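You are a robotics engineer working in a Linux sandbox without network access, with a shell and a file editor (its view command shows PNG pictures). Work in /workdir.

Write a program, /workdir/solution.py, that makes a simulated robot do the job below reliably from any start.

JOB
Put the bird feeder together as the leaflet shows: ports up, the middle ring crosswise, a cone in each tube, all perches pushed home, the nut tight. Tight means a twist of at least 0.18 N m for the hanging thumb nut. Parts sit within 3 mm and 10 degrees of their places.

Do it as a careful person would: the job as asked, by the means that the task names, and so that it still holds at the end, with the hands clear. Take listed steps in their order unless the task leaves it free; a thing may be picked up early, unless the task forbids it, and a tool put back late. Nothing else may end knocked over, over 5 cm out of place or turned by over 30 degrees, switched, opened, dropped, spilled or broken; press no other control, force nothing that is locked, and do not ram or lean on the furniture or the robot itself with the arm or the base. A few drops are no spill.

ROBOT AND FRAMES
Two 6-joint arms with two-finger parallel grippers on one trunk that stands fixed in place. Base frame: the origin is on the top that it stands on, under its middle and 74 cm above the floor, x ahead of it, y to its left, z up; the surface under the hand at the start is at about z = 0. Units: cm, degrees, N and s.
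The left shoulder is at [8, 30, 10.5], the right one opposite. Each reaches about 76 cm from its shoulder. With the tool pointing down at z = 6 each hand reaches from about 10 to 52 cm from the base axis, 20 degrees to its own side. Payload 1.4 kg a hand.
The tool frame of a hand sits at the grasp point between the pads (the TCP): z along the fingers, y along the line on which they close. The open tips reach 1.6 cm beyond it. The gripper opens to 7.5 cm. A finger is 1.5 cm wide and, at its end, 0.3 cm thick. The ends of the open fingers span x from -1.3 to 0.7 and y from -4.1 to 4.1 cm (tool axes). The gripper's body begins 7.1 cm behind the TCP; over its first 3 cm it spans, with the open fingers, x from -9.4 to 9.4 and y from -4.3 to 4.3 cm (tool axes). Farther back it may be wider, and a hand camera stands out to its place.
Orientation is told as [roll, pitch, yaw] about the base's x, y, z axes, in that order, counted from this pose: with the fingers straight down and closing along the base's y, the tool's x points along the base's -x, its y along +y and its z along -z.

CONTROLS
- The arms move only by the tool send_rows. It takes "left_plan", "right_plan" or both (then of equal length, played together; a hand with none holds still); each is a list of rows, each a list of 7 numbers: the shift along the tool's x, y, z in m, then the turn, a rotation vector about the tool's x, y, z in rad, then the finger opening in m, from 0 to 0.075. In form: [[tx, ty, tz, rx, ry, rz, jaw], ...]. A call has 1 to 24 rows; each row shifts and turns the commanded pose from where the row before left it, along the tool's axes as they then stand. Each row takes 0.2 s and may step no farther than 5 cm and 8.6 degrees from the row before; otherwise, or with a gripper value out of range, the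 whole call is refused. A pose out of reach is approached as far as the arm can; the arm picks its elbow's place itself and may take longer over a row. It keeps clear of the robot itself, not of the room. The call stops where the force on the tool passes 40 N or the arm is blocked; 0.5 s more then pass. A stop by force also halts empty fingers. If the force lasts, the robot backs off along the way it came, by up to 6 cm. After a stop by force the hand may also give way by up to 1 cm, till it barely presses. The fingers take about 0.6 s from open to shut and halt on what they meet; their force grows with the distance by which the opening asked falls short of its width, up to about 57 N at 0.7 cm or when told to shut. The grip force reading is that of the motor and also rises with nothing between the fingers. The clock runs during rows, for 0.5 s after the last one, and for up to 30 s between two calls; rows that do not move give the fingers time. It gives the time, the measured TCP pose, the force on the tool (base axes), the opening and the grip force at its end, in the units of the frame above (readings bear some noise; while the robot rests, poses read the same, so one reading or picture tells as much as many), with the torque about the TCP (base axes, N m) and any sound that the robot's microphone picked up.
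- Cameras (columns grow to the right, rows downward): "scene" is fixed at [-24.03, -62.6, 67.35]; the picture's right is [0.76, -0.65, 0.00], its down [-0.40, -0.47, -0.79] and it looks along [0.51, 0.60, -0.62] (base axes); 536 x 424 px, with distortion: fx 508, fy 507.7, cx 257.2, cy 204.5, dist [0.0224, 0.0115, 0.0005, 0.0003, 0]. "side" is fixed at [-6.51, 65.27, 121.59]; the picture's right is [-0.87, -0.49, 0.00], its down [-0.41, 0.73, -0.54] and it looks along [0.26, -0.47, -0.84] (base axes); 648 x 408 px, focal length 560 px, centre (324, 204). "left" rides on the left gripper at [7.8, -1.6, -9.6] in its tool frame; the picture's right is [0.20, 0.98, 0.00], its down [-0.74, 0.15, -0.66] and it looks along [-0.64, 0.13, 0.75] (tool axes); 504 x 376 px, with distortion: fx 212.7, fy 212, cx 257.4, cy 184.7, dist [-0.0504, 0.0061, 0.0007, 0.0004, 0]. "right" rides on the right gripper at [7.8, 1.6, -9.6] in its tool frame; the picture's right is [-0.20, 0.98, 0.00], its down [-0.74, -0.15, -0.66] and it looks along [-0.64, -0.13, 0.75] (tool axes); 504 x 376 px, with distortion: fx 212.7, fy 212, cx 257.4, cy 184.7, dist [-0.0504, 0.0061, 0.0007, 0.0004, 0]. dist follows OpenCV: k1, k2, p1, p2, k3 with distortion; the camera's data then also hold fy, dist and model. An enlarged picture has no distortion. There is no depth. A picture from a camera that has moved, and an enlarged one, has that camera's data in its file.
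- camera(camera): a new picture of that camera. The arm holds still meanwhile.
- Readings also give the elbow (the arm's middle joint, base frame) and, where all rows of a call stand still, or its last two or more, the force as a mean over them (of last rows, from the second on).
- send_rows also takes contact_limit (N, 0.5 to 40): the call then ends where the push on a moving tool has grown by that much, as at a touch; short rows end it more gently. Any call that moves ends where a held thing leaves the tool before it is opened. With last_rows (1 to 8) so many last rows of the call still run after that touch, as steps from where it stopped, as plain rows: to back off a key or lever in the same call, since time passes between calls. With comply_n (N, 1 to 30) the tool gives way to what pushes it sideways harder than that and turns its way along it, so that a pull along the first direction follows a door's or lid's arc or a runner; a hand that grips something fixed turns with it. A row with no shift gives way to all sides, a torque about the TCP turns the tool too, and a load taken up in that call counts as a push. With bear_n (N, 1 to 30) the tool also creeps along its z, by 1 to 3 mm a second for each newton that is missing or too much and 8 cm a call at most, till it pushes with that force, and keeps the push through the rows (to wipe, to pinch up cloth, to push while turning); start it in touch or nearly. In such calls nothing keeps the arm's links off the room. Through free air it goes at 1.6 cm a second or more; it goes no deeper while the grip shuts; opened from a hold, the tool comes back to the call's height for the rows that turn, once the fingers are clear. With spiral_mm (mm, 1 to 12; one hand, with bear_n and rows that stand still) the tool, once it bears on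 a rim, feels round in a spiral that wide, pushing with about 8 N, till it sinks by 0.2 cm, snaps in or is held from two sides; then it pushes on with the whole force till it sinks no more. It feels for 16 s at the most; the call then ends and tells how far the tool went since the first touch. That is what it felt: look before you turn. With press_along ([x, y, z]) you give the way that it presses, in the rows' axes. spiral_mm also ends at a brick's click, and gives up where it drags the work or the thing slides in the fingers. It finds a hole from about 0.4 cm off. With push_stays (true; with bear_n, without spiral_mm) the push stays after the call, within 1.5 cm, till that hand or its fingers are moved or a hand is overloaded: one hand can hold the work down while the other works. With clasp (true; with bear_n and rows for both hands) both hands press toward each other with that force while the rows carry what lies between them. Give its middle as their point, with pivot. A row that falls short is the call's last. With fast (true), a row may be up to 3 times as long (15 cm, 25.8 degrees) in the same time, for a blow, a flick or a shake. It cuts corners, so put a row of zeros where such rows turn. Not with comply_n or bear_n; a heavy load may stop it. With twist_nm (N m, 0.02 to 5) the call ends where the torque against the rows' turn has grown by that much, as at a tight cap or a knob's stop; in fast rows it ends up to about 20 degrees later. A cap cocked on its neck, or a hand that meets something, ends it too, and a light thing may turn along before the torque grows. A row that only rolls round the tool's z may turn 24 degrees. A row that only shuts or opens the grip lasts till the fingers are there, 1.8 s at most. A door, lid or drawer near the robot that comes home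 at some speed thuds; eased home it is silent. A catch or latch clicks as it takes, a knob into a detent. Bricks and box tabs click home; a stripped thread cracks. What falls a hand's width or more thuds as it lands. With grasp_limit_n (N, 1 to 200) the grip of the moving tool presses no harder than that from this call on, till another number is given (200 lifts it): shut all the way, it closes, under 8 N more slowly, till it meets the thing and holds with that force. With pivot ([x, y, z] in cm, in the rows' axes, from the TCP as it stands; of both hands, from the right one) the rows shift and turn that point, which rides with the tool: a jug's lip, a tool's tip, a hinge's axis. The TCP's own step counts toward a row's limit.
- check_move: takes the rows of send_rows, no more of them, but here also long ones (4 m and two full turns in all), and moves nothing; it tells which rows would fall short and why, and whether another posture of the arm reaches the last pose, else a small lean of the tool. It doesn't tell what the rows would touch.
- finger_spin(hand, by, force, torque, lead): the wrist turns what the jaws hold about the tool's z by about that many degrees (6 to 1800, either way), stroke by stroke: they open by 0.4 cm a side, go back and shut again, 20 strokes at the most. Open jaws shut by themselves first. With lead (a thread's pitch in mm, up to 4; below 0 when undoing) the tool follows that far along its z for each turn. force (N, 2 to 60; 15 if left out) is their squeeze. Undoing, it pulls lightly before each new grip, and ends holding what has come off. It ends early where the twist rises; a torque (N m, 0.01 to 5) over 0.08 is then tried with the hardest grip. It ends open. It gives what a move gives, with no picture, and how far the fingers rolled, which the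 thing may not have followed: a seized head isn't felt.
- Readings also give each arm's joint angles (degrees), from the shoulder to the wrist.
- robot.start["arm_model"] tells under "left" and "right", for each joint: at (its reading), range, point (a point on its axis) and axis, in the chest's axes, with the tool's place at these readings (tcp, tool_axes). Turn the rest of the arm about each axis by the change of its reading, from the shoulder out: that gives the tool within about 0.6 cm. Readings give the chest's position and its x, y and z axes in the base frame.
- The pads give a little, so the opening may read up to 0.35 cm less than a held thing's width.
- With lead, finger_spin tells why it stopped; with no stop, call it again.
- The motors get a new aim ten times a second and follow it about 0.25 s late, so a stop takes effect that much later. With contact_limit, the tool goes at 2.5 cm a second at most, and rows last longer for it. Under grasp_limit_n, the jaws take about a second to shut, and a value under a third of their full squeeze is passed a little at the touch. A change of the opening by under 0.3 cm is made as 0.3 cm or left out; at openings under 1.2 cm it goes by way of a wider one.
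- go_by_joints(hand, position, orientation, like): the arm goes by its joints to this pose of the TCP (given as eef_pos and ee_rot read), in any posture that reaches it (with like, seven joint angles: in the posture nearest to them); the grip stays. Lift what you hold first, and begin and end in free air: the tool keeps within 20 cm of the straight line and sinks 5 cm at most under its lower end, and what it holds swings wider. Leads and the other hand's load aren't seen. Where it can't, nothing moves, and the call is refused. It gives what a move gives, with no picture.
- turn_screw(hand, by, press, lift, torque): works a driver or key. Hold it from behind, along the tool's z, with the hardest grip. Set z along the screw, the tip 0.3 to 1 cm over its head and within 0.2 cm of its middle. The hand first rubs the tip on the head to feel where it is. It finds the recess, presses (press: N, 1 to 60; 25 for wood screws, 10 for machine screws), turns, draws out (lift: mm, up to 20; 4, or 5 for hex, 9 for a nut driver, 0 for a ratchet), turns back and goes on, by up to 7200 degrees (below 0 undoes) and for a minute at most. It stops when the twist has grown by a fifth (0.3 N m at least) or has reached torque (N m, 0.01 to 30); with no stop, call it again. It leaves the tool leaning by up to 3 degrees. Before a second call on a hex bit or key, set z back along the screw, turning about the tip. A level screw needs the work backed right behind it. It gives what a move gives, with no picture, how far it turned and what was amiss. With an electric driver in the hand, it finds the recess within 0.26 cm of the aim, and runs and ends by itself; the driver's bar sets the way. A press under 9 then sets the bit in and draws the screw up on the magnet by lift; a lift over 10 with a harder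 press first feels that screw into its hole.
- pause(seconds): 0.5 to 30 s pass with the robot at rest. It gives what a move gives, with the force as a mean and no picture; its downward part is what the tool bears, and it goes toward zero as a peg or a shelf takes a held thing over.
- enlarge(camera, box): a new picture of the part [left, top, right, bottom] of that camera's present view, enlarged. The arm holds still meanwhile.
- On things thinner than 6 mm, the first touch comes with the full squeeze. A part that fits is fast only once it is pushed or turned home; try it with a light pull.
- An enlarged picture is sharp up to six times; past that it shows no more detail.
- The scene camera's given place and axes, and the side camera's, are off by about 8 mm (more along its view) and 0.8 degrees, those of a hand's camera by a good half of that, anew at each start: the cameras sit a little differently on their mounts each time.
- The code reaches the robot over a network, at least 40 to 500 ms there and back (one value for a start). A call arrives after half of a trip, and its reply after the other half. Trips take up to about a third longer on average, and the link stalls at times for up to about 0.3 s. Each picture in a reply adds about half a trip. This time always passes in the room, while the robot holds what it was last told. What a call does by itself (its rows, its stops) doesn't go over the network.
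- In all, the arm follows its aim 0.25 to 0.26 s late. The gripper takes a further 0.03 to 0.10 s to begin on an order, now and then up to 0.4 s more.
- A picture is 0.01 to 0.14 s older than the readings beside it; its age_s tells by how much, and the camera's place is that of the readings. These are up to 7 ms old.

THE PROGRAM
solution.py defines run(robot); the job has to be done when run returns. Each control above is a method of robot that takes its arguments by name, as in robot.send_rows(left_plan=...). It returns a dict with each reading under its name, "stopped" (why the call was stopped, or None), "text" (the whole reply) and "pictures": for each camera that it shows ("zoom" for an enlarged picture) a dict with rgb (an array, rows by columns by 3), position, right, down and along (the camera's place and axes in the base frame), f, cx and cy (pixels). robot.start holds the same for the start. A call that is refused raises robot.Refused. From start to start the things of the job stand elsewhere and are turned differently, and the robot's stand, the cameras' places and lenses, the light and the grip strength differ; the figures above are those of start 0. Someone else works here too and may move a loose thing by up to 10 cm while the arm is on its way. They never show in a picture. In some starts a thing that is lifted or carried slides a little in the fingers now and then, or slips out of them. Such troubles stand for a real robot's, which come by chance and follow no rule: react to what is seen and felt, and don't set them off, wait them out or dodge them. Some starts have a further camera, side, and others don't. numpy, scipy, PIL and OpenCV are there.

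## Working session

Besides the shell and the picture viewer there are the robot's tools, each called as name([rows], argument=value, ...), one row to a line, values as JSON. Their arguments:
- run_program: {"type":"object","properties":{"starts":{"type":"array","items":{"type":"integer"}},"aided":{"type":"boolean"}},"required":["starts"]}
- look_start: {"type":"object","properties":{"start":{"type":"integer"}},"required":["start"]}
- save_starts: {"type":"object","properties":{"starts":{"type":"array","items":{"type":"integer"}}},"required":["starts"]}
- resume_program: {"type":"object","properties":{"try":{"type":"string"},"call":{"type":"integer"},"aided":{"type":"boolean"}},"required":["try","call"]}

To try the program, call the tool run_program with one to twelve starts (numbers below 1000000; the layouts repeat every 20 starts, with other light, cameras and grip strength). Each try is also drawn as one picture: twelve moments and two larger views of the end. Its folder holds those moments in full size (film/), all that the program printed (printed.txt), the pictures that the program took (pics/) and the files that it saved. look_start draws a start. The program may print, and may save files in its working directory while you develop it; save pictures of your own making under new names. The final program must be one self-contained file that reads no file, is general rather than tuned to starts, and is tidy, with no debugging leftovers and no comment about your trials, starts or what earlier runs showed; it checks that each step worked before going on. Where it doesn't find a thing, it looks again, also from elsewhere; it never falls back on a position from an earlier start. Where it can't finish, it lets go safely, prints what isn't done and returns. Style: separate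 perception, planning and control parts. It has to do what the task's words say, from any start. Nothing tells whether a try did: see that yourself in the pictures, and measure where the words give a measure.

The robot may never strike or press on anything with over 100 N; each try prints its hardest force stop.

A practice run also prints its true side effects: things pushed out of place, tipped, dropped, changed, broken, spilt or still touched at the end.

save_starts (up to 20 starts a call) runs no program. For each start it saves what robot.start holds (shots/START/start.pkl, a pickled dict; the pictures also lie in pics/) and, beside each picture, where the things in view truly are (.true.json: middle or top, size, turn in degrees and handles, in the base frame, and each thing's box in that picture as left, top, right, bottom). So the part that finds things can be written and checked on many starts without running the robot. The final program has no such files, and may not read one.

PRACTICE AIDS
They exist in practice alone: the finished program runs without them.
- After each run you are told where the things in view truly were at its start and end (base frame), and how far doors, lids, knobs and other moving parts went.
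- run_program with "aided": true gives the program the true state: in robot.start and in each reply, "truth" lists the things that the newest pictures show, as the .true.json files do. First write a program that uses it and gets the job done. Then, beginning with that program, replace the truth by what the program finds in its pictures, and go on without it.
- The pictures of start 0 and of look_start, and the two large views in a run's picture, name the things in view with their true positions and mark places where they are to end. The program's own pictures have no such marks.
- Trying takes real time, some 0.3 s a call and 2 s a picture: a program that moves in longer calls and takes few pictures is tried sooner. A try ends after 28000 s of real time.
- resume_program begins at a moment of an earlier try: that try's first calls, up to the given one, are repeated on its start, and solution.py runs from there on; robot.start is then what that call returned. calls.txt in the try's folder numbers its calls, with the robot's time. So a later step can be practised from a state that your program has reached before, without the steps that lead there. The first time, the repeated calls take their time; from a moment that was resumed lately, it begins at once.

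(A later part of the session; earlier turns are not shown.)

View /workdir/dev/m.png

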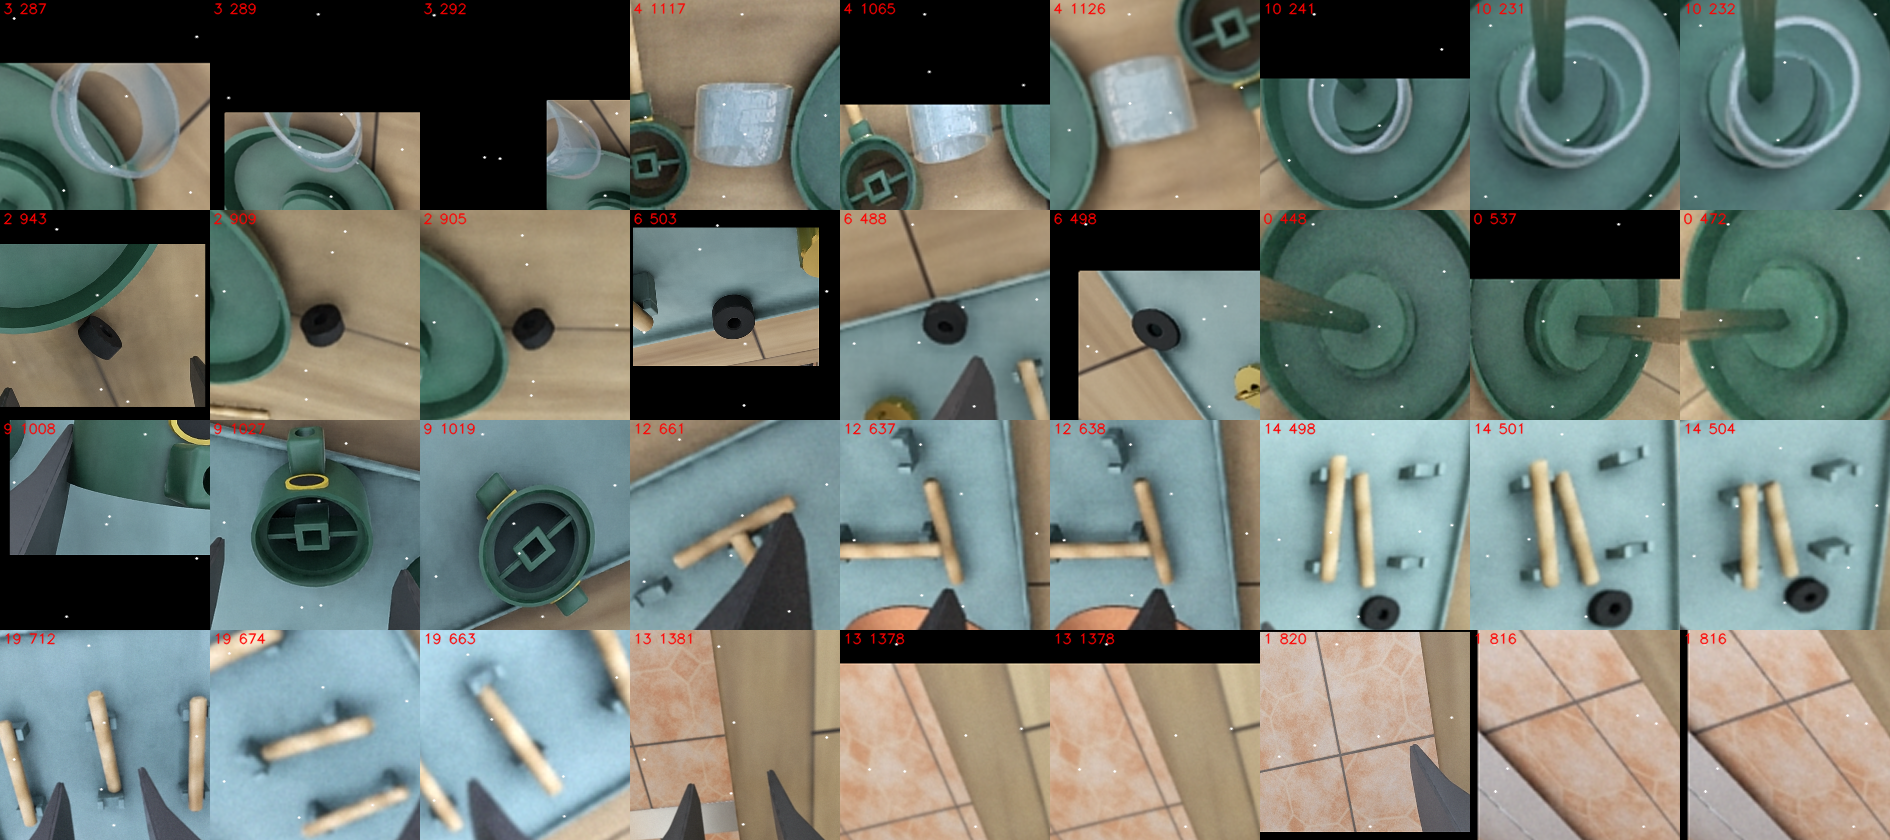

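```bash
cd /workdir; wc src/*.py; ls dev | tr '\n' ' '; cat dev/build.sh; diff -rq src dev/src_c14
```

```text
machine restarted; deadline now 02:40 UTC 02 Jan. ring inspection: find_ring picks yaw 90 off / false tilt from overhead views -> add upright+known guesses
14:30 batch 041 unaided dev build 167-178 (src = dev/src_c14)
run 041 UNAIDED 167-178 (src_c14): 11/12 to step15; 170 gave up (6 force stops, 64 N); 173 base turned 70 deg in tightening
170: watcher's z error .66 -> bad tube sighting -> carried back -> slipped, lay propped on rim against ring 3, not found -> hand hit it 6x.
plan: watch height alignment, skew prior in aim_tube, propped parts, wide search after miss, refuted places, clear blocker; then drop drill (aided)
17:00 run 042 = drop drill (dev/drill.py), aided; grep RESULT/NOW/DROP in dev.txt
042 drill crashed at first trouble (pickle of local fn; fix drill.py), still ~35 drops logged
    18     66    512 src/00_head.py
   188    930   7555 src/10_geometry.py
    93    541   4695 src/15_shapes.py
   311   2129  16466 src/17_parts.py
   215   1354  11155 src/20_camera.py
   147    920   7565 src/30_fit.py
   402   2911  22618 src/40_find.py
   172   1088   8951 src/50_space.py
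   354   2411  17939 src/55_plan.py
   275   1407  12225 src/60_arm.py
   364   1917  18196 src/70_work.py
   455   2804  24411 src/80_job.py
  2994  18478 152288 total
at.py build.sh cal0.py devlog.py drill.py e1.py e10.py e11.py e12.py e13.py e14.py e15.py e2.py e20.py e21.py e3.py e30.py e31.py e32.py e33.py e34.py e35.py e4.py e5.py e6.py e7.py e8.py e9.py ed.py ends.json exp40.py exp41.py fitk.py fits.py kin.py last2.py lib0.py lint.py m.png m2.png m_base.py m_finger.py m_rest.py m_ring.py main.py measure.py mk40.py montage.py moved.py mv.py o1.txt o2.txt offline.py old.py pd.py pd2.py pics.py reach.py res.sh scene_a.png scene_b.png sfm.py show_truth.py slips.py src_c10 src_c11a src_c12 src_c12a src_c13 src_c14 src_c5 src_c6 src_c8 src_c9 src_v1 state.py t1.py t10.py t100.py t101.py t102.py t103.py t104.py t105.py t106.py t107.py t108.py t11.py t110.py t111.py t112.py t113.py t114.py t115.py t116.py t117.py t118.py t119.py t12.py t120.py t121.py t122.py t123.py t124.py t125.py t126.py t127.py t128.py t129.py t13.py t130.py t131.py t132.py t133.py t134.py t135.py t136.py t137.py t138.py t139.py t14.py t140.py t141.py t142.py t143.py t144.py t145.py t146.py t147.py t148.py t149.py t15.py t16.py t17.py t18.py t19.py t2.py t20.py t21.py t22.py t23.py t24.py t25.py t26.py t27.py t28.py t29.py t3.py t30.py t31.py t32.py t33.py t34.py t35.py t36.py t37.py t38.py t4.py t40.py t41.py t42.py t43.py t44.py t45.py t46.py t47.py t48.py t49.py t5.py t50.py t51.py t6.py t60.py t61.py t62.py t63.py t64.py t65.py t7.py t70.py t71.py t72.py t73.py t74.py t75.py t76.py t77.py t78.py t8.py t80.py t81.py t82.py t83.py t84.py t85.py t86.py t87.py t88.py t89.py t9.py t90.py t91.py t92.py t93.py t94.py t95.py t96.py #!/bin/bash
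# build.sh [experiment.py]: development build with logging
cd /workdir; cat src/*.py dev/devlog.py $@ > solution.py; python3 -m py_compile solution.py; date
Files src/17_parts.py and dev/src_c14/17_parts.py differ
Files src/40_find.py and dev/src_c14/40_find.py differ
Files src/55_plan.py and dev/src_c14/55_plan.py differ
Files src/70_work.py and dev/src_c14/70_work.py differ
Files src/80_job.py and dev/src_c14/80_job.py differ
```

```bash
cd /workdir; cat src/17_parts.py src/40_find.py
```

```text
# ======================================================================================
# The parts of the kit and the hand
# ======================================================================================

SOCKET_HEIGHT, SOCKET_MOUTH, SOCKET_DEPTH = 0.93, 4.3, 1.45
PERCH_LENGTH = 6.4
PERCH_HOME = SOCKET_DEPTH - 0.17        # a perch that is seen this deep is home
PERCH_CLEAR = 5                         # one that is this far out is quite free of the fit
PERCH_PUSH = 25                         # N
ROD_TOP, ROD_SHOULDER, BOSS_TOP, DISH_RADIUS = 24.7, 20.93, 2.0, 7.08
NUT_START, NUT_SEAT = 23.85, 23.2      # where the thread takes the nut, and where it ends up
RECESS = 0.6                            # how deep a tube sits in a ring
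TRAY_FLOOR, TRAY_RIM = 0.4, 1.0
TRAY_SIDES = np.array([26.6, 31.6])     # between the middles of its rims
OPEN = 7.5


@dataclass(eq=False)
class Kind:
    """A sort of part. Its frame has z along its axis and the origin in the middle of its foot."""
    name: str
    shape: Shape
    colour: tuple                       # least and most (hue, saturation, value)
    proof: float                        # the share of its edges that has to show for it to be there
    width: float = 0.0                  # where the fingers take it
    grip: float = 0.0                   # height of the finger tips over its foot
    bite: float = 0.0                   # how far they reach past its axis
    squeeze: float = 25                 # N
    tilts: tuple = (57.5,)              # of the hand that brings it down the rod
    bore: float = 0.0                   # height over its foot at which its hole begins
    press: float = 1.5                  # N with which it is set on its seat
    rise: float = 0.2                   # how high over its seat it may stand when it is let go
    period: int = 1                     # turned by so many degrees about its axis, it looks the same
    rests: tuple = (np.eye(4),)         # the ways in which it may lie on a level, the usual one first

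    @property
    def height(self):
        return self.shape.faces[..., 2].max()

    @property
    def radius(self):
        return self.shape.faces[..., 1].max()

    @property
    def middle(self):
        return self.height / 2 * Z

    @property
    def span(self):
        return max(self.radius, self.height / 2)

    @cached_property
    def points(self):
        return np.r_[self.shape.sample(int(2 * self.shape.areas.sum())), self.shape.marks[::12]]

    def grounded(self, turned):
        """Its pose when it is turned so and touches a level, with its middle over the origin."""
        x, y, _ = transform(turned, self.middle)
        return shift((-x, -y, -transform(turned, self.points)[:, 2].min())) @ turned

    def joined(self, other, pose, **changes):
        """What it becomes with another part fitted in that pose."""
        return replace(self, shape=self.shape.joined(other.shape, pose), **changes)


def ring_shape():
    ring = Shape(lathe([(2.64, 0), (2.85, 0), (2.85, 3), (2.64, 3), (2.64, 2.4), (2.2, 2.4),
                        (2.2, 0.6), (2.64, 0.6), (2.64, 0)]),
                 square_bar([(0.44, 0.6), (0.79, 0.6), (0.79, 2.4), (0.44, 2.4), (0.44, 0.6)]))
    side = Shape(square_bar([(0.67, 2.7), (0.67, 4.27), (0, 4.27)]) - SOCKET_HEIGHT * X, spacing=0.06)
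    side = side.joined(Shape(lathe([(0.42, 4.28), (0, 4.28)], 20) - SOCKET_HEIGHT * X,
                             lathe([(1, 2.92), (0, 2.92)], 20) * [0.47, 0.77, 1] - 2.27 * X))
    return ring.joined(side, turn(Y, 90)).joined(side, turn(Z, 180) @ turn(Y, 90))


def socket_pose(side, depth):
    """A perch that is so deep in a ring's socket (side 0 or 180), in the ring's frame."""
    return turn(Z, side) @ shift((SOCKET_MOUTH - depth, 0, SOCKET_HEIGHT)) @ turn(Y, 90)


def on_side(length, height, lean=90):
    """The pose of a part that lies on its side with its middle so high over the origin."""
    return shift(height * Z) @ turn(Y, lean) @ shift(-length / 2 * Z)


GREEN = (115, 0.26, 0.05), (179, 1, 0.62)
BASE = Kind("base", Shape(
    lathe([(0, 0), (6.5, 0), (DISH_RADIUS, 1.6), (6.77, 1.6), (6.27, 0.4), (2.84, 0.4),
           (2.84, BOSS_TOP), (2.5, BOSS_TOP), (2.5, 2.47), (0, 2.47)], 40),
    square_bar([(0.38, 2.47), (0.38, ROD_SHOULDER), (0.2, 21.72)]), spacing=0.2).joined(Shape(
        lathe([(0.29, 21.3), (0.29, 24.56), (0.18, ROD_TOP), (0, ROD_TOP)], 16), spacing=0.07)),
    GREEN, 0.3, period=90)
PERCH = Kind("perch", Shape(lathe([(0, 0), (0.29, 0), (0.4, 0.11), (0.4, PERCH_LENGTH - 0.11),
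                                   (0.29, PERCH_LENGTH), (0, PERCH_LENGTH)], 16)),
             ((20, 0.1, 0.48), (70, 0.6, 1)), 0.45, width=0.8, squeeze=200,
             rests=(on_side(PERCH_LENGTH, 1.6), on_side(PERCH_LENGTH, 0.4)))
PERCH_END = Shape(lathe([(0.4, PERCH_LENGTH - 0.4), (0.4, PERCH_LENGTH - 0.11), (0.29, PERCH_LENGTH),
                         (0, PERCH_LENGTH)], 16), spacing=0.04)
PERCH_FLANKS = PERCH.shape.only(np.abs(PERCH.shape.marks[:, 2] - PERCH_LENGTH + 0.8) < 0.65)
PERCH_STUB = PERCH.shape.only(PERCH.shape.marks[:, 2] > SOCKET_DEPTH + 0.2)
RING = Kind("ring", ring_shape(), ((80, 0.2, 0.05), GREEN[1]), 0.33, width=5.7, grip=1.95,
            bore=RECESS, press=12, period=180)
HALF_RING = RING.joined(PERCH, socket_pose(180, SOCKET_DEPTH), period=360)
FULL_RING = HALF_RING.joined(PERCH, socket_pose(0, SOCKET_DEPTH), period=180)
RINGS = (RING, HALF_RING, FULL_RING)    # with no perch, with one, with both
RING_FLIP = shift(RING.height * Z) @ turn(X, 180)
CONE = Kind("cone", Shape(lathe([(0.61, 0), (1.5, 0), (1.5, 0.22), (0.94, 1.1), (0.94, 2.6),
                                 (0.61, 2.6), (0.61, 0)])),
            ((42, 0.44, 0.45), (68, 1, 1)), 0.45, width=1.9, grip=1.85, squeeze=20,
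            rests=(np.eye(4), on_side(2.6, 1.22, 103)))
TUBE = Kind("tube", Shape(lathe([(2.22, 0), (2.49, 0), (2.49, 3.8), (2.22, 3.8), (2.22, 0)])),
            ((0, 0, 0), (360, 1, 1)), 0.29, width=5.0, grip=2.5, squeeze=15, tilts=(60,), rise=0.47,
            rests=(np.eye(4), on_side(3.8, 2.5)))
TUBE_TOP = TUBE.shape.only(TUBE.shape.marks[:, 2] > RECESS)     # what shows of a tube in its ring
ROOF = Kind("roof", Shape(lathe([(0.6, RECESS), (2.64, RECESS), (2.64, 0), (6.26, 0), (6.26, 0.2), (1.2, 2),
                                 (1.2, 3.6), (0.6, 3.6), (0.6, RECESS)], 40), spacing=0.3),
            ((3, 0.38, 0.2), (27, 1, 1)), 0.45, width=2.4, grip=2.3, squeeze=30, tilts=(40, 47, 54),
            bore=RECESS, press=14, rise=0.47)
WASHER = Kind("washer", Shape(lathe([(0.35, 0), (1.08, 0), (1.1, 0.02), (1.1, 0.78), (1.08, 0.8), (0.35, 0.8),
                                     (0.35, 0)], 24), spacing=0.1),
              ((0, 0, 0), (360, 0.4, 0.33)), 0.45, width=2.15, grip=0.15, squeeze=12, tilts=(38, 45), rise=0.6)
NUT = Kind("nut", Shape(lathe([(0.33, 0), (0.72, 0), (0.72, 0.4), (1.3, 0.4), (1.3, 1.6),
                               (0.33, 1.6), (0.33, 0)]), spacing=0.15),
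           ((35, 0.41, 0.15), (85, 1, 1)), 0.35, width=2.7, grip=0.35, bite=0.45, tilts=(45, 60, 70, 80),
           rise=0.4, rests=(np.eye(4), on_side(1.6, 1.31)))
LOOP = Shape(loft([[((0.88 + 0.13 * np.cos(b)) * np.cos(a), 0.13 * np.sin(b), 2.17 + (1.08 + 0.13 * np.cos(b)) * np.sin(a))
                    for b in np.radians(range(0, 360, 36))] for a in np.radians(range(-20, 201, 20))]))

# All loose parts, the plainest to see first.
KIT = [ROOF] + 3 * [RING] + 3 * [CONE] + 6 * [PERCH] + [NUT, WASHER] + 3 * [TUBE]

# The leaflet: what goes on the rod, the height of its foot there, and how it is turned.
LEAFLET = [step for tier in range(3) for step in ((FULL_RING, 2.0 + 5.6 * tier, 90 * tier),
                                                  (CONE, 4.4 + 5.6 * tier, 0),
                                                  (TUBE, 4.4 + 5.6 * tier, 0))]
LEAFLET += [(ROOF, 18.8, 0), (WASHER, 22.4, 0), (NUT, NUT_START, 0)]


def pieces_of(kind):
    """The parts of the kit that such a thing is made of."""
    return [RING] + RINGS.index(kind) * [PERCH] if kind in RINGS else [kind]


@dataclass(eq=False)
class Part:
    kind: Kind
    pose: np.ndarray                    # in the room, or in the hand that carries it
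    carrier: object = None
    origin: np.ndarray = None           # where it was last picked up,
    taken_by: np.ndarray = None         # and where the hand was then

    @property
    def place(self):
        return self.pose if self.carrier is None else self.carrier.place @ self.pose

    @place.setter
    def place(self, place):
        self.pose = place if self.carrier is None else inverse(self.carrier.place) @ place

    @property
    def middle(self):
        return transform(self.place, self.kind.middle)

    @property
    def points(self):
        return transform(self.place, self.kind.points)

    @property
    def tumbled(self):
        """Whether it is a loose ring that doesn't stand on its foot."""
        return self.kind in RINGS and self.carrier is None and self.pose[2, 2] < 0.985

    @property
    def rest(self):
        """The way in which it lay when it was picked up."""
        return min(self.kind.rests, key=lambda rest: abs(rest[2, 2] - self.origin[2, 2]))

    def reset_in_hand(self):
        """Takes it to sit as it was grasped, midway between the fingers."""
        pose = inverse(self.taken_by) @ self.origin
        self.pose = shift(-transform(pose, self.kind.middle)[1] * Y) @ pose

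    def surroundings(self, margin):
        """Points that lie about so far round its body."""
        points = self.kind.points - self.kind.middle
        points = points[norm(points[:, :2], axis=1) < self.kind.radius + 2]
        return transform(self.place, self.kind.middle + points + margin * unit(points))


class Scene:
    """What is known of the room."""

    def __init__(self, arms, base):
        self.arms, self.base = arms, base
        self.parts = [base]
        self.mounted = []               # the parts on the rod, with their seats in the base's frame
        self.unchecked = None           # one more, that has been left there and not been looked at yet
        self.rise = 0.0                 # how high the top tube stands over its seat, with all that is on it
        self.forks = []                 # the poses of the pairs of forks in which perches lie or lay
        self.trays = []                 # the corners of each, anticlockwise
        self.leaflet = None             # points on its board, once that is found
        self.fixtures = None            # points on all that stands about and is no part
        self.nearest = 9                # how near to the robot parts are sought
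        self.refuted = []               # places where a part was thought to lie but wasn't to be had

    @property
    def lost(self):
        """How many parts of each kind there are whose places aren't known."""
        return Counter(KIT) - Counter(piece for part in self.mounted + self.parts for piece in pieces_of(part.kind))

    @property
    def free_arms(self):
        return [arm for arm in self.arms if self.held_by(arm) is None]

    def lose(self, part):
        self.parts = [other for other in self.parts if other is not part]

    def refute(self, part):
        self.refuted.append(part.middle)
        self.lose(part)

    def distrust(self, point):
        """By how much less the sight of a part counts there."""
        return 0.15 * sum(norm(point - place) < 3 for place in self.refuted)

    def in_field(self, points):
        """Which of the points are where parts are sought."""
        feet = np.array([arm.foot[:2] for arm in self.arms] + [(0, 0)])
        return (points[:, 0] > self.nearest) & (cdist(points[:, :2], feet).min(1) > 6)

    def pile(self, kind, seat, rise):
        """Notes a part on the rod, which is seen so high over its seat. The base's shape takes it in."""
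        self.mounted, self.unchecked, stack = self.mounted + [Part(kind, seat)], None, BASE
        self.rise = self.rise if kind is NUT else np.clip(rise, 0, 0.33)
        top_ring = max(part.pose[2, 3] for part in self.mounted if part.kind is FULL_RING)
        for part in self.mounted:
            raised = part.kind in (TUBE, ROOF, WASHER) and part.pose[2, 3] > top_ring
            stack = stack.joined(part.kind, shift(raised * self.rise * Z) @ part.pose, period=180)
        self.base.kind = stack

    def held_by(self, arm):
        return next((part for part in self.parts if part.carrier is arm), None)

    def inside_trays(self, points):
        """How far each point is inside a tray's outline."""
        depth = np.full(len(points), -99.0)
        for corners in self.trays:
            inward = unit(np.roll(corners, -1, 0) - corners)[:, ::-1] * [-1, 1]
            depth = np.maximum(depth, (points[:, :2] @ inward.T - np.sum(corners * inward, 1)).min(1))
        return depth

    def level(self, points):
        """How high the ground is under each point; the base's dish has a floor like a tray's."""
        in_dish = np.abs(norm(points[:, :2] - self.base.pose[:2, 3], axis=1) - 4.7) < 1.8
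        return TRAY_FLOOR * (in_dish | (self.inside_trays(points) > 0))

    def under(self, point):
        """The spot of the table or tray under the point."""
        return np.r_[point[:2], self.level(point[None])]

    def rested(self, kind, pose):
        """The nearest pose in which such a part lies still; its own if it has fallen and leans on something."""
        middle, nudges = transform(pose, kind.middle), lattice(X, Y, 0.8, 0.1)
        on_rim = np.abs(self.inside_trays(middle + nudges)) < kind.radius + 0.2
        spot, options = self.under(middle + nudges[np.argmin(norm(nudges, axis=1) + on_rim)]), []
        for rest in kind.rests:
            along = 0 if abs(rest[2, 2]) > 0.99 else 2
            options.append(shift(spot) @ turn(Z, heading(pose[:3, along]) - heading(rest[:3, along])) @ rest)
        flat = min(options, key=lambda option: norm(option[:3, 2:] - pose[:3, 2:]))
        propped = middle[2] > transform(flat, kind.middle)[2] + 0.3 or angle_between(pose[:3, 2], flat[:3, 2]) > 7
        return pose if Part(kind, pose).tumbled or propped and flat is not options[0] else flat

    def note_fixtures(self):
        """Gathers points on the leaflet, on the trays' rims and on the perches' forks."""
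        rims = [np.linspace((*a, TRAY_RIM - 0.1), (*b, TRAY_RIM - 0.1), 130)
                for corners in self.trays for a, b in zip(corners, np.roll(corners, 1, 0))]
        filled = [shift(part.middle) @ turn(Z, heading(part.place[:3, 2]))
                  for part in self.parts if part.kind is PERCH and part.middle[2] > 1.5]
        self.forks = filled + [old for old in self.forks if all(norm((old - new)[:3, 3]) > 2 for new in filled)]
        prongs = list(itertools.product((-2.6, -2.2, 2.2, 2.6), (-0.65, 0.65), (-0.9, -0.1)))
        self.fixtures = np.concatenate([self.leaflet] + rims + [transform(pose, prongs) for pose in self.forks])

    def vacant(self, point, room):
< truncated lines 285-453 >

def candidates(kind, anyhow, views, scene):
    """(score, pose) for places where a part of the kind may lie as usual, or anyhow; the best first."""
    rests = kind.rests if anyhow or kind is NUT else kind.rests[:1]
    if anyhow and kind is PERCH:        # out of its forks it lies on the ground
        rests = rests[1:]
    if kind is TUBE:
        spots, radius, most = TABLE[::24, ::24].reshape(-1, 3), 3.2, None
    else:
        spots, most = colour_spots(kind, rests[-1], views), scene.lost[kind] + 12
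        radius = 0.5 if kind is NUT else np.clip(0.85 * kind.radius, 1, 2.4)
    spots = spots[scene.in_field(spots)][:most]
    if kind in (TUBE, PERCH):
        spots = spots[scene.inside_trays(spots) > (-30 if anyhow else -1)]
    matcher = partial(match_near, kind, rests, heights=(0, 0.6) if anyhow else (0,))
    matches = [(match_tumbled if anyhow and kind is RING else matcher)(spot, best_views(views, spot + Z, 4), radius)
               for spot in spots + scene.level(spots)[:, None] * Z if scene.vacant(spot + Z, -radius)]
    return sorted(matches, key=lambda match: scene.distrust(transform(match[1], kind.middle)) - match[0])


def seek(kind, anyhow, views, scene):
    """Guesses at the lost parts of the kind, the best first: at those that lie as usual, or anyhow."""
    count, found, tints = scene.lost[kind], [], {}
    for _, pose in candidates(kind, anyhow, views, scene):
        middle = transform(pose, kind.middle)
        apart = all(norm(transform(other.pose, kind.middle) - middle) > 1.5 * kind.radius for other in found)
        if len(found) < count + 2 and apart and scene.vacant(middle, 0.25 + 0.35 * kind.radius):
            guess, close = Guess(kind.shape, pose, TUMBLED if anyhow else STANDING), best_views(views, middle, 5)
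            fit([guess], close)
            unusual = abs(guess.pose[2, 2] - kind.rests[0][2, 2]) > 0.5 and kind not in (RING, NUT)
            guess.support -= scene.distrust(middle) + 0.1 * unusual
            tints[guess] = tint(kind, guess.pose, close)
            found.append(guess)
    found.sort(key=lambda guess: -guess.support - 0.5 * tints[guess])
    print("  seek", kind.name, " ".join("%.2f/%.2f(%.1f %.1f %.2f; %.2f)" % (g.support, tints[g], *transform(g.pose, kind.middle), g.pose[2, 2]) for g in found))  # DEV
    proof, least = (0.25, 0.3) if kind is NUT else (kind.proof, 0.2)    # a close look at the nut will follow
    return [guess for guess in found if guess.support > proof and tints[guess] > least][:count]


def has_perch(pose, side, views):
    """Whether the views show a perch in that socket of a ring in that pose."""
    poses = [pose @ turn(Z, yaw) @ socket_pose(side, SOCKET_DEPTH) for yaw in range(-8, 9, 2)]
    views = best_views(views, transform(pose @ socket_pose(side, 0), 2.5 * Z), 5)
    score, place = best_match(PERCH_STUB, poses, views, cube(0.2, 0.1), 0.07)
    print("   perch?", round(score, 2), round(tint(PERCH, place, views), 2))  # DEV
    return score > 0.3 and score + tint(PERCH, place, views) > 0.5


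def count_perches(ring, views):
    """Sets the kind of a loose ring by the perches that the views show in it."""
    sides = [side for side in (180, 0) if has_perch(ring.pose, side, views)]
    ring.kind, ring.pose = RINGS[len(sides)], ring.pose @ turn(Z, 180 * (sides == [0]))


def find_leaflet(spots):
    """Points all over the upright board that most of the high spots lie on; None without one."""
    spots = spots[(spots[:, 2] > 3) & (spots[:, 2] < 35) & (spots[:, 0] > 35) & (spots[:, 0] < 75)]
    chance, best = np.random.default_rng(0), spots[:0]
    for _ in range(300 * (len(spots) > 60)):
        a, b, c = chance.choice(spots, 3, replace=False)
        normal = unit(np.cross(b - a, c - a))
        if abs(normal[0]) > 0.6:
            best = max(best, spots[np.abs((spots - a) @ normal) < 0.7], key=len)
    if len(best) < 60:
        return None
    normal = np.linalg.svd(best - best.mean(0), full_matrices=False)[2][2]
    across = unit(np.cross(Z, normal))
    up = np.cross(normal, across)
    foot = best.mean(0) - up * best.mean(0)[2] / up[2]
    left, right = np.percentile((best - foot) @ across, [2, 98])
    print("leaflet", len(spots), len(best), foot, up, left, right)  # DEV
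    return np.array([foot + a * across + b * up
                     for a in np.arange(left - 6, right + 7, 1.5) for b in np.arange(0, 36, 1.5)])


def find_base(views, lean):
    """The pose of the base, free to lean by about so many degrees."""
    spot = spot_dish(views)
    if spot is not None:
        views = list(dict.fromkeys(best_views(views, spot + Z, 5) + best_views(views, spot + 22 * Z, 4)))
        guess = Guess(BASE.shape, match_near(BASE, BASE.rests, spot, views, 2)[1], doubt(1, [lean, lean, 8]))
        fit([guess], views, 0.4)
        print("  base", guess.pose[:3, 3], round(guess.support, 2))  # DEV
        if guess.support > BASE.proof:
            return guess.pose
    raise Trouble("the hands' views don't show the base")


def table_tilt(scene):
    """The change of frame that brings the parts, as they were seen, to lie on the level table."""
    middles = np.array([part.middle for part in scene.parts])
    rise = [part.middle[2] - transform(scene.rested(part.kind, part.pose), part.kind.middle)[2]
            for part in scene.parts]
    rows = np.c_[middles[:, :2], np.ones(len(rise))]
    slope = np.linalg.solve(rows.T @ rows + np.diag([10, 10, 0]), rows.T @ rise)
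    print("level", np.degrees(slope[:2]), slope[2].round(2), rise - rows @ slope)  # DEV
    return nudged(np.eye(4), np.array([0, 0, -slope[2], -slope[1], slope[0], 0]))


def spins(part, angles):
    """The part's pose, and the same turned about the vertical by these angles where that shows."""
    angles = angles if part.kind.period > 1 or abs(part.place[2, 2]) < 0.9 else ()
    return [shift(part.middle) @ turn(Z, angle) @ shift(-part.middle) @ part.place for angle in (0, *angles)]


def find_lying(part, views):
    """A guess at a part that lies about where it was seen before."""
    _, pose = best_match(part.kind.shape, spins(part, (-10, -5, 5, 10)), views, slab(1.5, 0.12), 0.08, 0.1)
    guess = Guess(part.kind.shape, pose, RESTING)
    fit([guess], views, 0.1)
    print("   lying", part.kind.name, difference(guess.pose, part.place) / doubt(1, 1), "%.2f/%.2f" % (guess.support, tint(part.kind, guess.pose, views)))  # DEV
    return guess


def find_stack(base, views, radius=1.5, angle=0):
    """A guess at the base with what is on it, shifted and turned by so much at most."""
    shape = base.kind.shape
    guess = Guess(shape, best_match(shape, [base.place], views, slab(radius, 0.14), 0.09, 0.1)[1], UPRIGHT)
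    fit([guess], views, 0.12)
    if base.kind is not BASE:
        perches = shape.only((norm(shape.marks[:, :2], axis=1) > 3) & (np.abs(shape.marks[:, 2] - 9) < 7))
        poses = [guess.pose @ turn(Z, yaw) for yaw in sorted(range(-angle, angle + 1), key=abs)]
        guess.pose = best_match(perches, poses, views, lattice(X, Y, 0.1, 0.1), 0.08, 0.15)[1]
        fit([guess], views, 0.08)
    print("   stack", difference(guess.pose, base.place) / doubt(1, 1), "%.2f" % guess.support)  # DEV
    return guess


def pitched(part, pitch):
    """The pose of a held part if it has turned by that angle between the fingers."""
    pivot = part.carrier.place @ shift(FINGER_TIPS)
    return pivot @ turn(Y, pitch) @ inverse(pivot) @ part.place


def held_matches(part, view):
    """(score, pose) for each pitch that a part may have taken in the fingers, by its own hand's view."""
    tool, matches = part.carrier.place, []
    offsets = lattice(tool[:3, 0], tool[:3, 2], 1.0, 0.1)
    for pitch in PITCHES:
        poses = [pitched(part, pitch) @ turn(Z, spin) for spin in ((0, -4, 4, -8, 8) if part.kind.period > 1 else (0,))]
        score, pose = best_match(part.kind.shape, poses, [view], offsets, 0.07, 0.25)
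        matches.append((score * (1 - 0.04 * abs(pitch) ** 0.5), pose))
    return sorted(matches, key=lambda match: -match[0])


def find_held(part, view):
    guess = Guess(part.kind.shape, held_matches(part, view)[0][1], IN_HAND, part.carrier.place[:3, :3])
    fit([guess], [view], 0.1)
    print("   held", part.kind.name, difference(inverse(part.carrier.place) @ guess.pose, part.pose) / doubt(1, 1), "%.2f/%.2f" % (guess.support, tint(part.kind, guess.pose, [view])), part.carrier.width)  # DEV
    return guess


def sight_axes(point, view):
    """Three axes, of which the first runs along the line of sight to the point."""
    return np.linalg.svd((point - view.eye)[None])[2].T


def relate(part, target, own_view, other_view, skew=None, loose=True, height=0.0):
    """Sees a held part and its target, near that height on it, in the views of the two hands.

    The two arms' reckonings differ by a small skew, which may be known from the look before; the target
    is told in that of the part's arm. A loose part may have slid in the fingers.
    Returns the guesses at both, and the skew.
    """
    shape, offsets = part.kind.shape, cube(1.2, 0.12)
    if target.carrier:
        rough = fine = target.kind.shape
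        target_pose = held_matches(target, other_view)[0][1]
    else:
        rough, fine = (target.kind.shape.focused(height, spread) for spread in (3, 1))
        across = unit(np.cross(Z, target.middle - other_view.eye))
        _, target_pose = best_match(rough, [target.place], [other_view], lattice(across, Z / 4, 1.2, 0.1), 0.07, 0.4)
    agreement, options = scan(rough, target_pose, [own_view], -offsets, 0.07, [(shape, part.place)]), []
    agreement -= 0.1 * np.sum(offsets ** 2, 1) if skew is None else 0.5 * np.sum((offsets - skew) ** 2, 1)
    unmoved = best_match(shape, [part.place], [own_view], np.zeros((1, 3)), 0.07)
    for score, pose in [unmoved] + (held_matches(part, own_view) if loose else []):
        scores = score + agreement + scan(shape, pose, [other_view], offsets, 0.07)
        options.append((scores.max(), offsets[scores.argmax()], pose))
    _, offset, pose = max(options, key=lambda option: option[0])
    other_view.move(shift(-offset))
    guesses = [Guess(shape, pose, doubt([0.2, 0.04, 0.04], [0.5, 1.3, 1.3]) * (1 if loose else 0.3),
                     sight_axes(pose[:3, 3], own_view)),
               Guess(fine, shift(-offset) @ target_pose, doubt(0.3, 1 if target.carrier else 0.4))]
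    fit(guesses, [own_view, other_view], 0.08, [SURE, doubt(0.3, 0.4)])
    print("      relate", offset, round(_, 2), np.array([g.support for g in guesses]), difference(guesses[0].pose, part.place) / doubt(1, 1))  # DEV
    return *guesses, offset


def perch_depth(ring, side, view):
    """How deep a perch is in the ring's socket, by a view from its side; 0 if none is to be seen."""
    whole, poses = ring.kind.shape, [pitched(ring, pitch) for pitch in PITCHES]
    guess = Guess(whole, best_match(whole, poses, [view], cube(1, 0.14), 0.08, 0.1)[1], doubt(0.3, 2))
    fit([guess], [view], 0.1)
    mouth = guess.pose @ socket_pose(side, 0)
    sight = unit(transform(inverse(mouth), view.eye) * (1, 1, 0))
    leans = [mouth @ turn(sight, lean) @ shift(-SOCKET_DEPTH * Z) for lean in np.arange(-7, 7.1, 0.5)]
    asides = np.outer(np.arange(-0.15, 0.16, 0.03), mouth[:3, :3] @ np.cross(sight, Z))
    score, home = best_match(PERCH_STUB, leans, [view], asides, 0.05)
    outs = np.arange(-0.3, 1.3, 0.04)
    ends = sum(scan(shape, home, [view], np.outer(outs, home[:3, 2]), 0.045) for shape in (PERCH_END, PERCH_FLANKS))
    print("   depth", round(guess.support, 2), round(score, 2), round(SOCKET_DEPTH - outs[ends.argmax()], 2))  # DEV
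    return SOCKET_DEPTH - outs[ends.argmax()] if score > 0.33 else 0


def find_threaded(part, base, views):
    """A guess at a part that may be anywhere on the rod above its present pose."""
    for view in views:
        view.move(base.place @ inverse(find_stack(base, [view]).pose))
    rise = np.arange(-0.3, ROD_TOP - part.place[2, 3], 0.15)
    offsets = (lattice(X, Y, 0.3, 0.15) + rise[:, None, None] * Z).reshape(-1, 3)
    leans = [shift(part.middle) @ turn(direction(azimuth), lean) @ shift(-part.middle) @ part.place
             for azimuth in range(0, 360, 45) for lean in (7, 15)]
    shape, options = TUBE_TOP if part.kind is TUBE else part.kind.shape, []
    for poses in (spins(part, (-5, 5)), leans):
        _, pose = best_match(shape, poses, views, offsets, 0.08, 0.25)
        options.append(Guess(part.kind.shape, pose, doubt(0.2, 3)))
        fit([options[-1], Guess(base.kind.shape, base.place, SURE)], views, 0.1, [doubt(0.2, 0.3)] * len(views))
        e = inverse(part.place) @ options[-1].pose; print("   seated", e[:3, 3], np.degrees(e[:2, 2]), round(heading(e[:3, 0])), round(options[-1].support, 2))  # DEV
    upright, leaning = options
    return leaning if leaning.support > upright.support + 0.03 else upright


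def is_seated(kind, error):
    """Whether a part that is seen that far off its seat is in its place."""
    return (norm(transform(error, kind.middle)[:2]) < 0.42 and error[2, 3] < kind.rise
            and angle_between(error[:3, 2], Z) < {TUBE: 3.3, ROOF: 5}.get(kind, 8)
            and abs(wrapped(heading(error[:3, 0]), kind.period)) < 30)


def find_screwed_nut(spot, base, views):
    """A guess at the nut on the rod's thread near the spot, and how high it stands over its seat."""
    nut = Guess(NUT.shape, best_match(NUT.shape, [shift(spot)], views, cube(1.2, 0.12), 0.07, 0.1)[1], doubt(0.3, 2))
    top = base.kind.shape.only(np.abs(base.kind.shape.marks[:, 2] - NUT_SEAT + 2) < 2.4)
    foot = make_pose(base.place[:3, :3], nut.pose[:3, 3] - (NUT_SEAT + 0.3) * Z)
    stack = Guess(top, best_match(top, [foot], views, cube(0.9, 0.1) * (0.3, 0.3, 1), 0.07)[1], doubt(0.3, 0.5))
    fit([nut, stack], views, 0.1)
    gap = (inverse(stack.pose) @ nut.pose)[2, 3] - NUT_SEAT
    print("   nut", nut.pose[:3, 3], np.degrees(nut.pose[:2, 2]), round(nut.support, 2), round(stack.support, 2), "gap %.2f" % gap)  # DEV
    return nut, gap


def match_base(base, view, radius, step):
    return best_match(base.kind.shape, [base.place], [view], lattice(X, Y, radius, step), 0.15)


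def base_shift(base, view):
    """Where the view shows the base, if that is plainly not where it was; else None."""
    (near, _), (far, pose) = match_base(base, view, 2, 0.25), match_base(base, view, 12, 0.3)
    DEV.notes.append(("shift", DEV.calls, view.hand, near, far, pose[:3, 3] - base.place[:3, 3]))  # DEV
    moved = far > 1.3 * near + 0.05 and tint(BASE, pose, [view]) > max(tint(BASE, base.place, [view]), 0.15)
    return pose if moved else None


def find_strayed_base(base, views):
    """The likeliest pose of a base that may stand well off its place, by edges and by colour."""
    matches = [best_match(base.kind.shape, [shift(offset) @ base.place], views, lattice(X, Y, 3, 0.3), 0.15)
               for offset in lattice(X, Y, 12, 6)]
    return max(matches, key=lambda match: match[0] + tint(BASE, match[1], views))[1]
```

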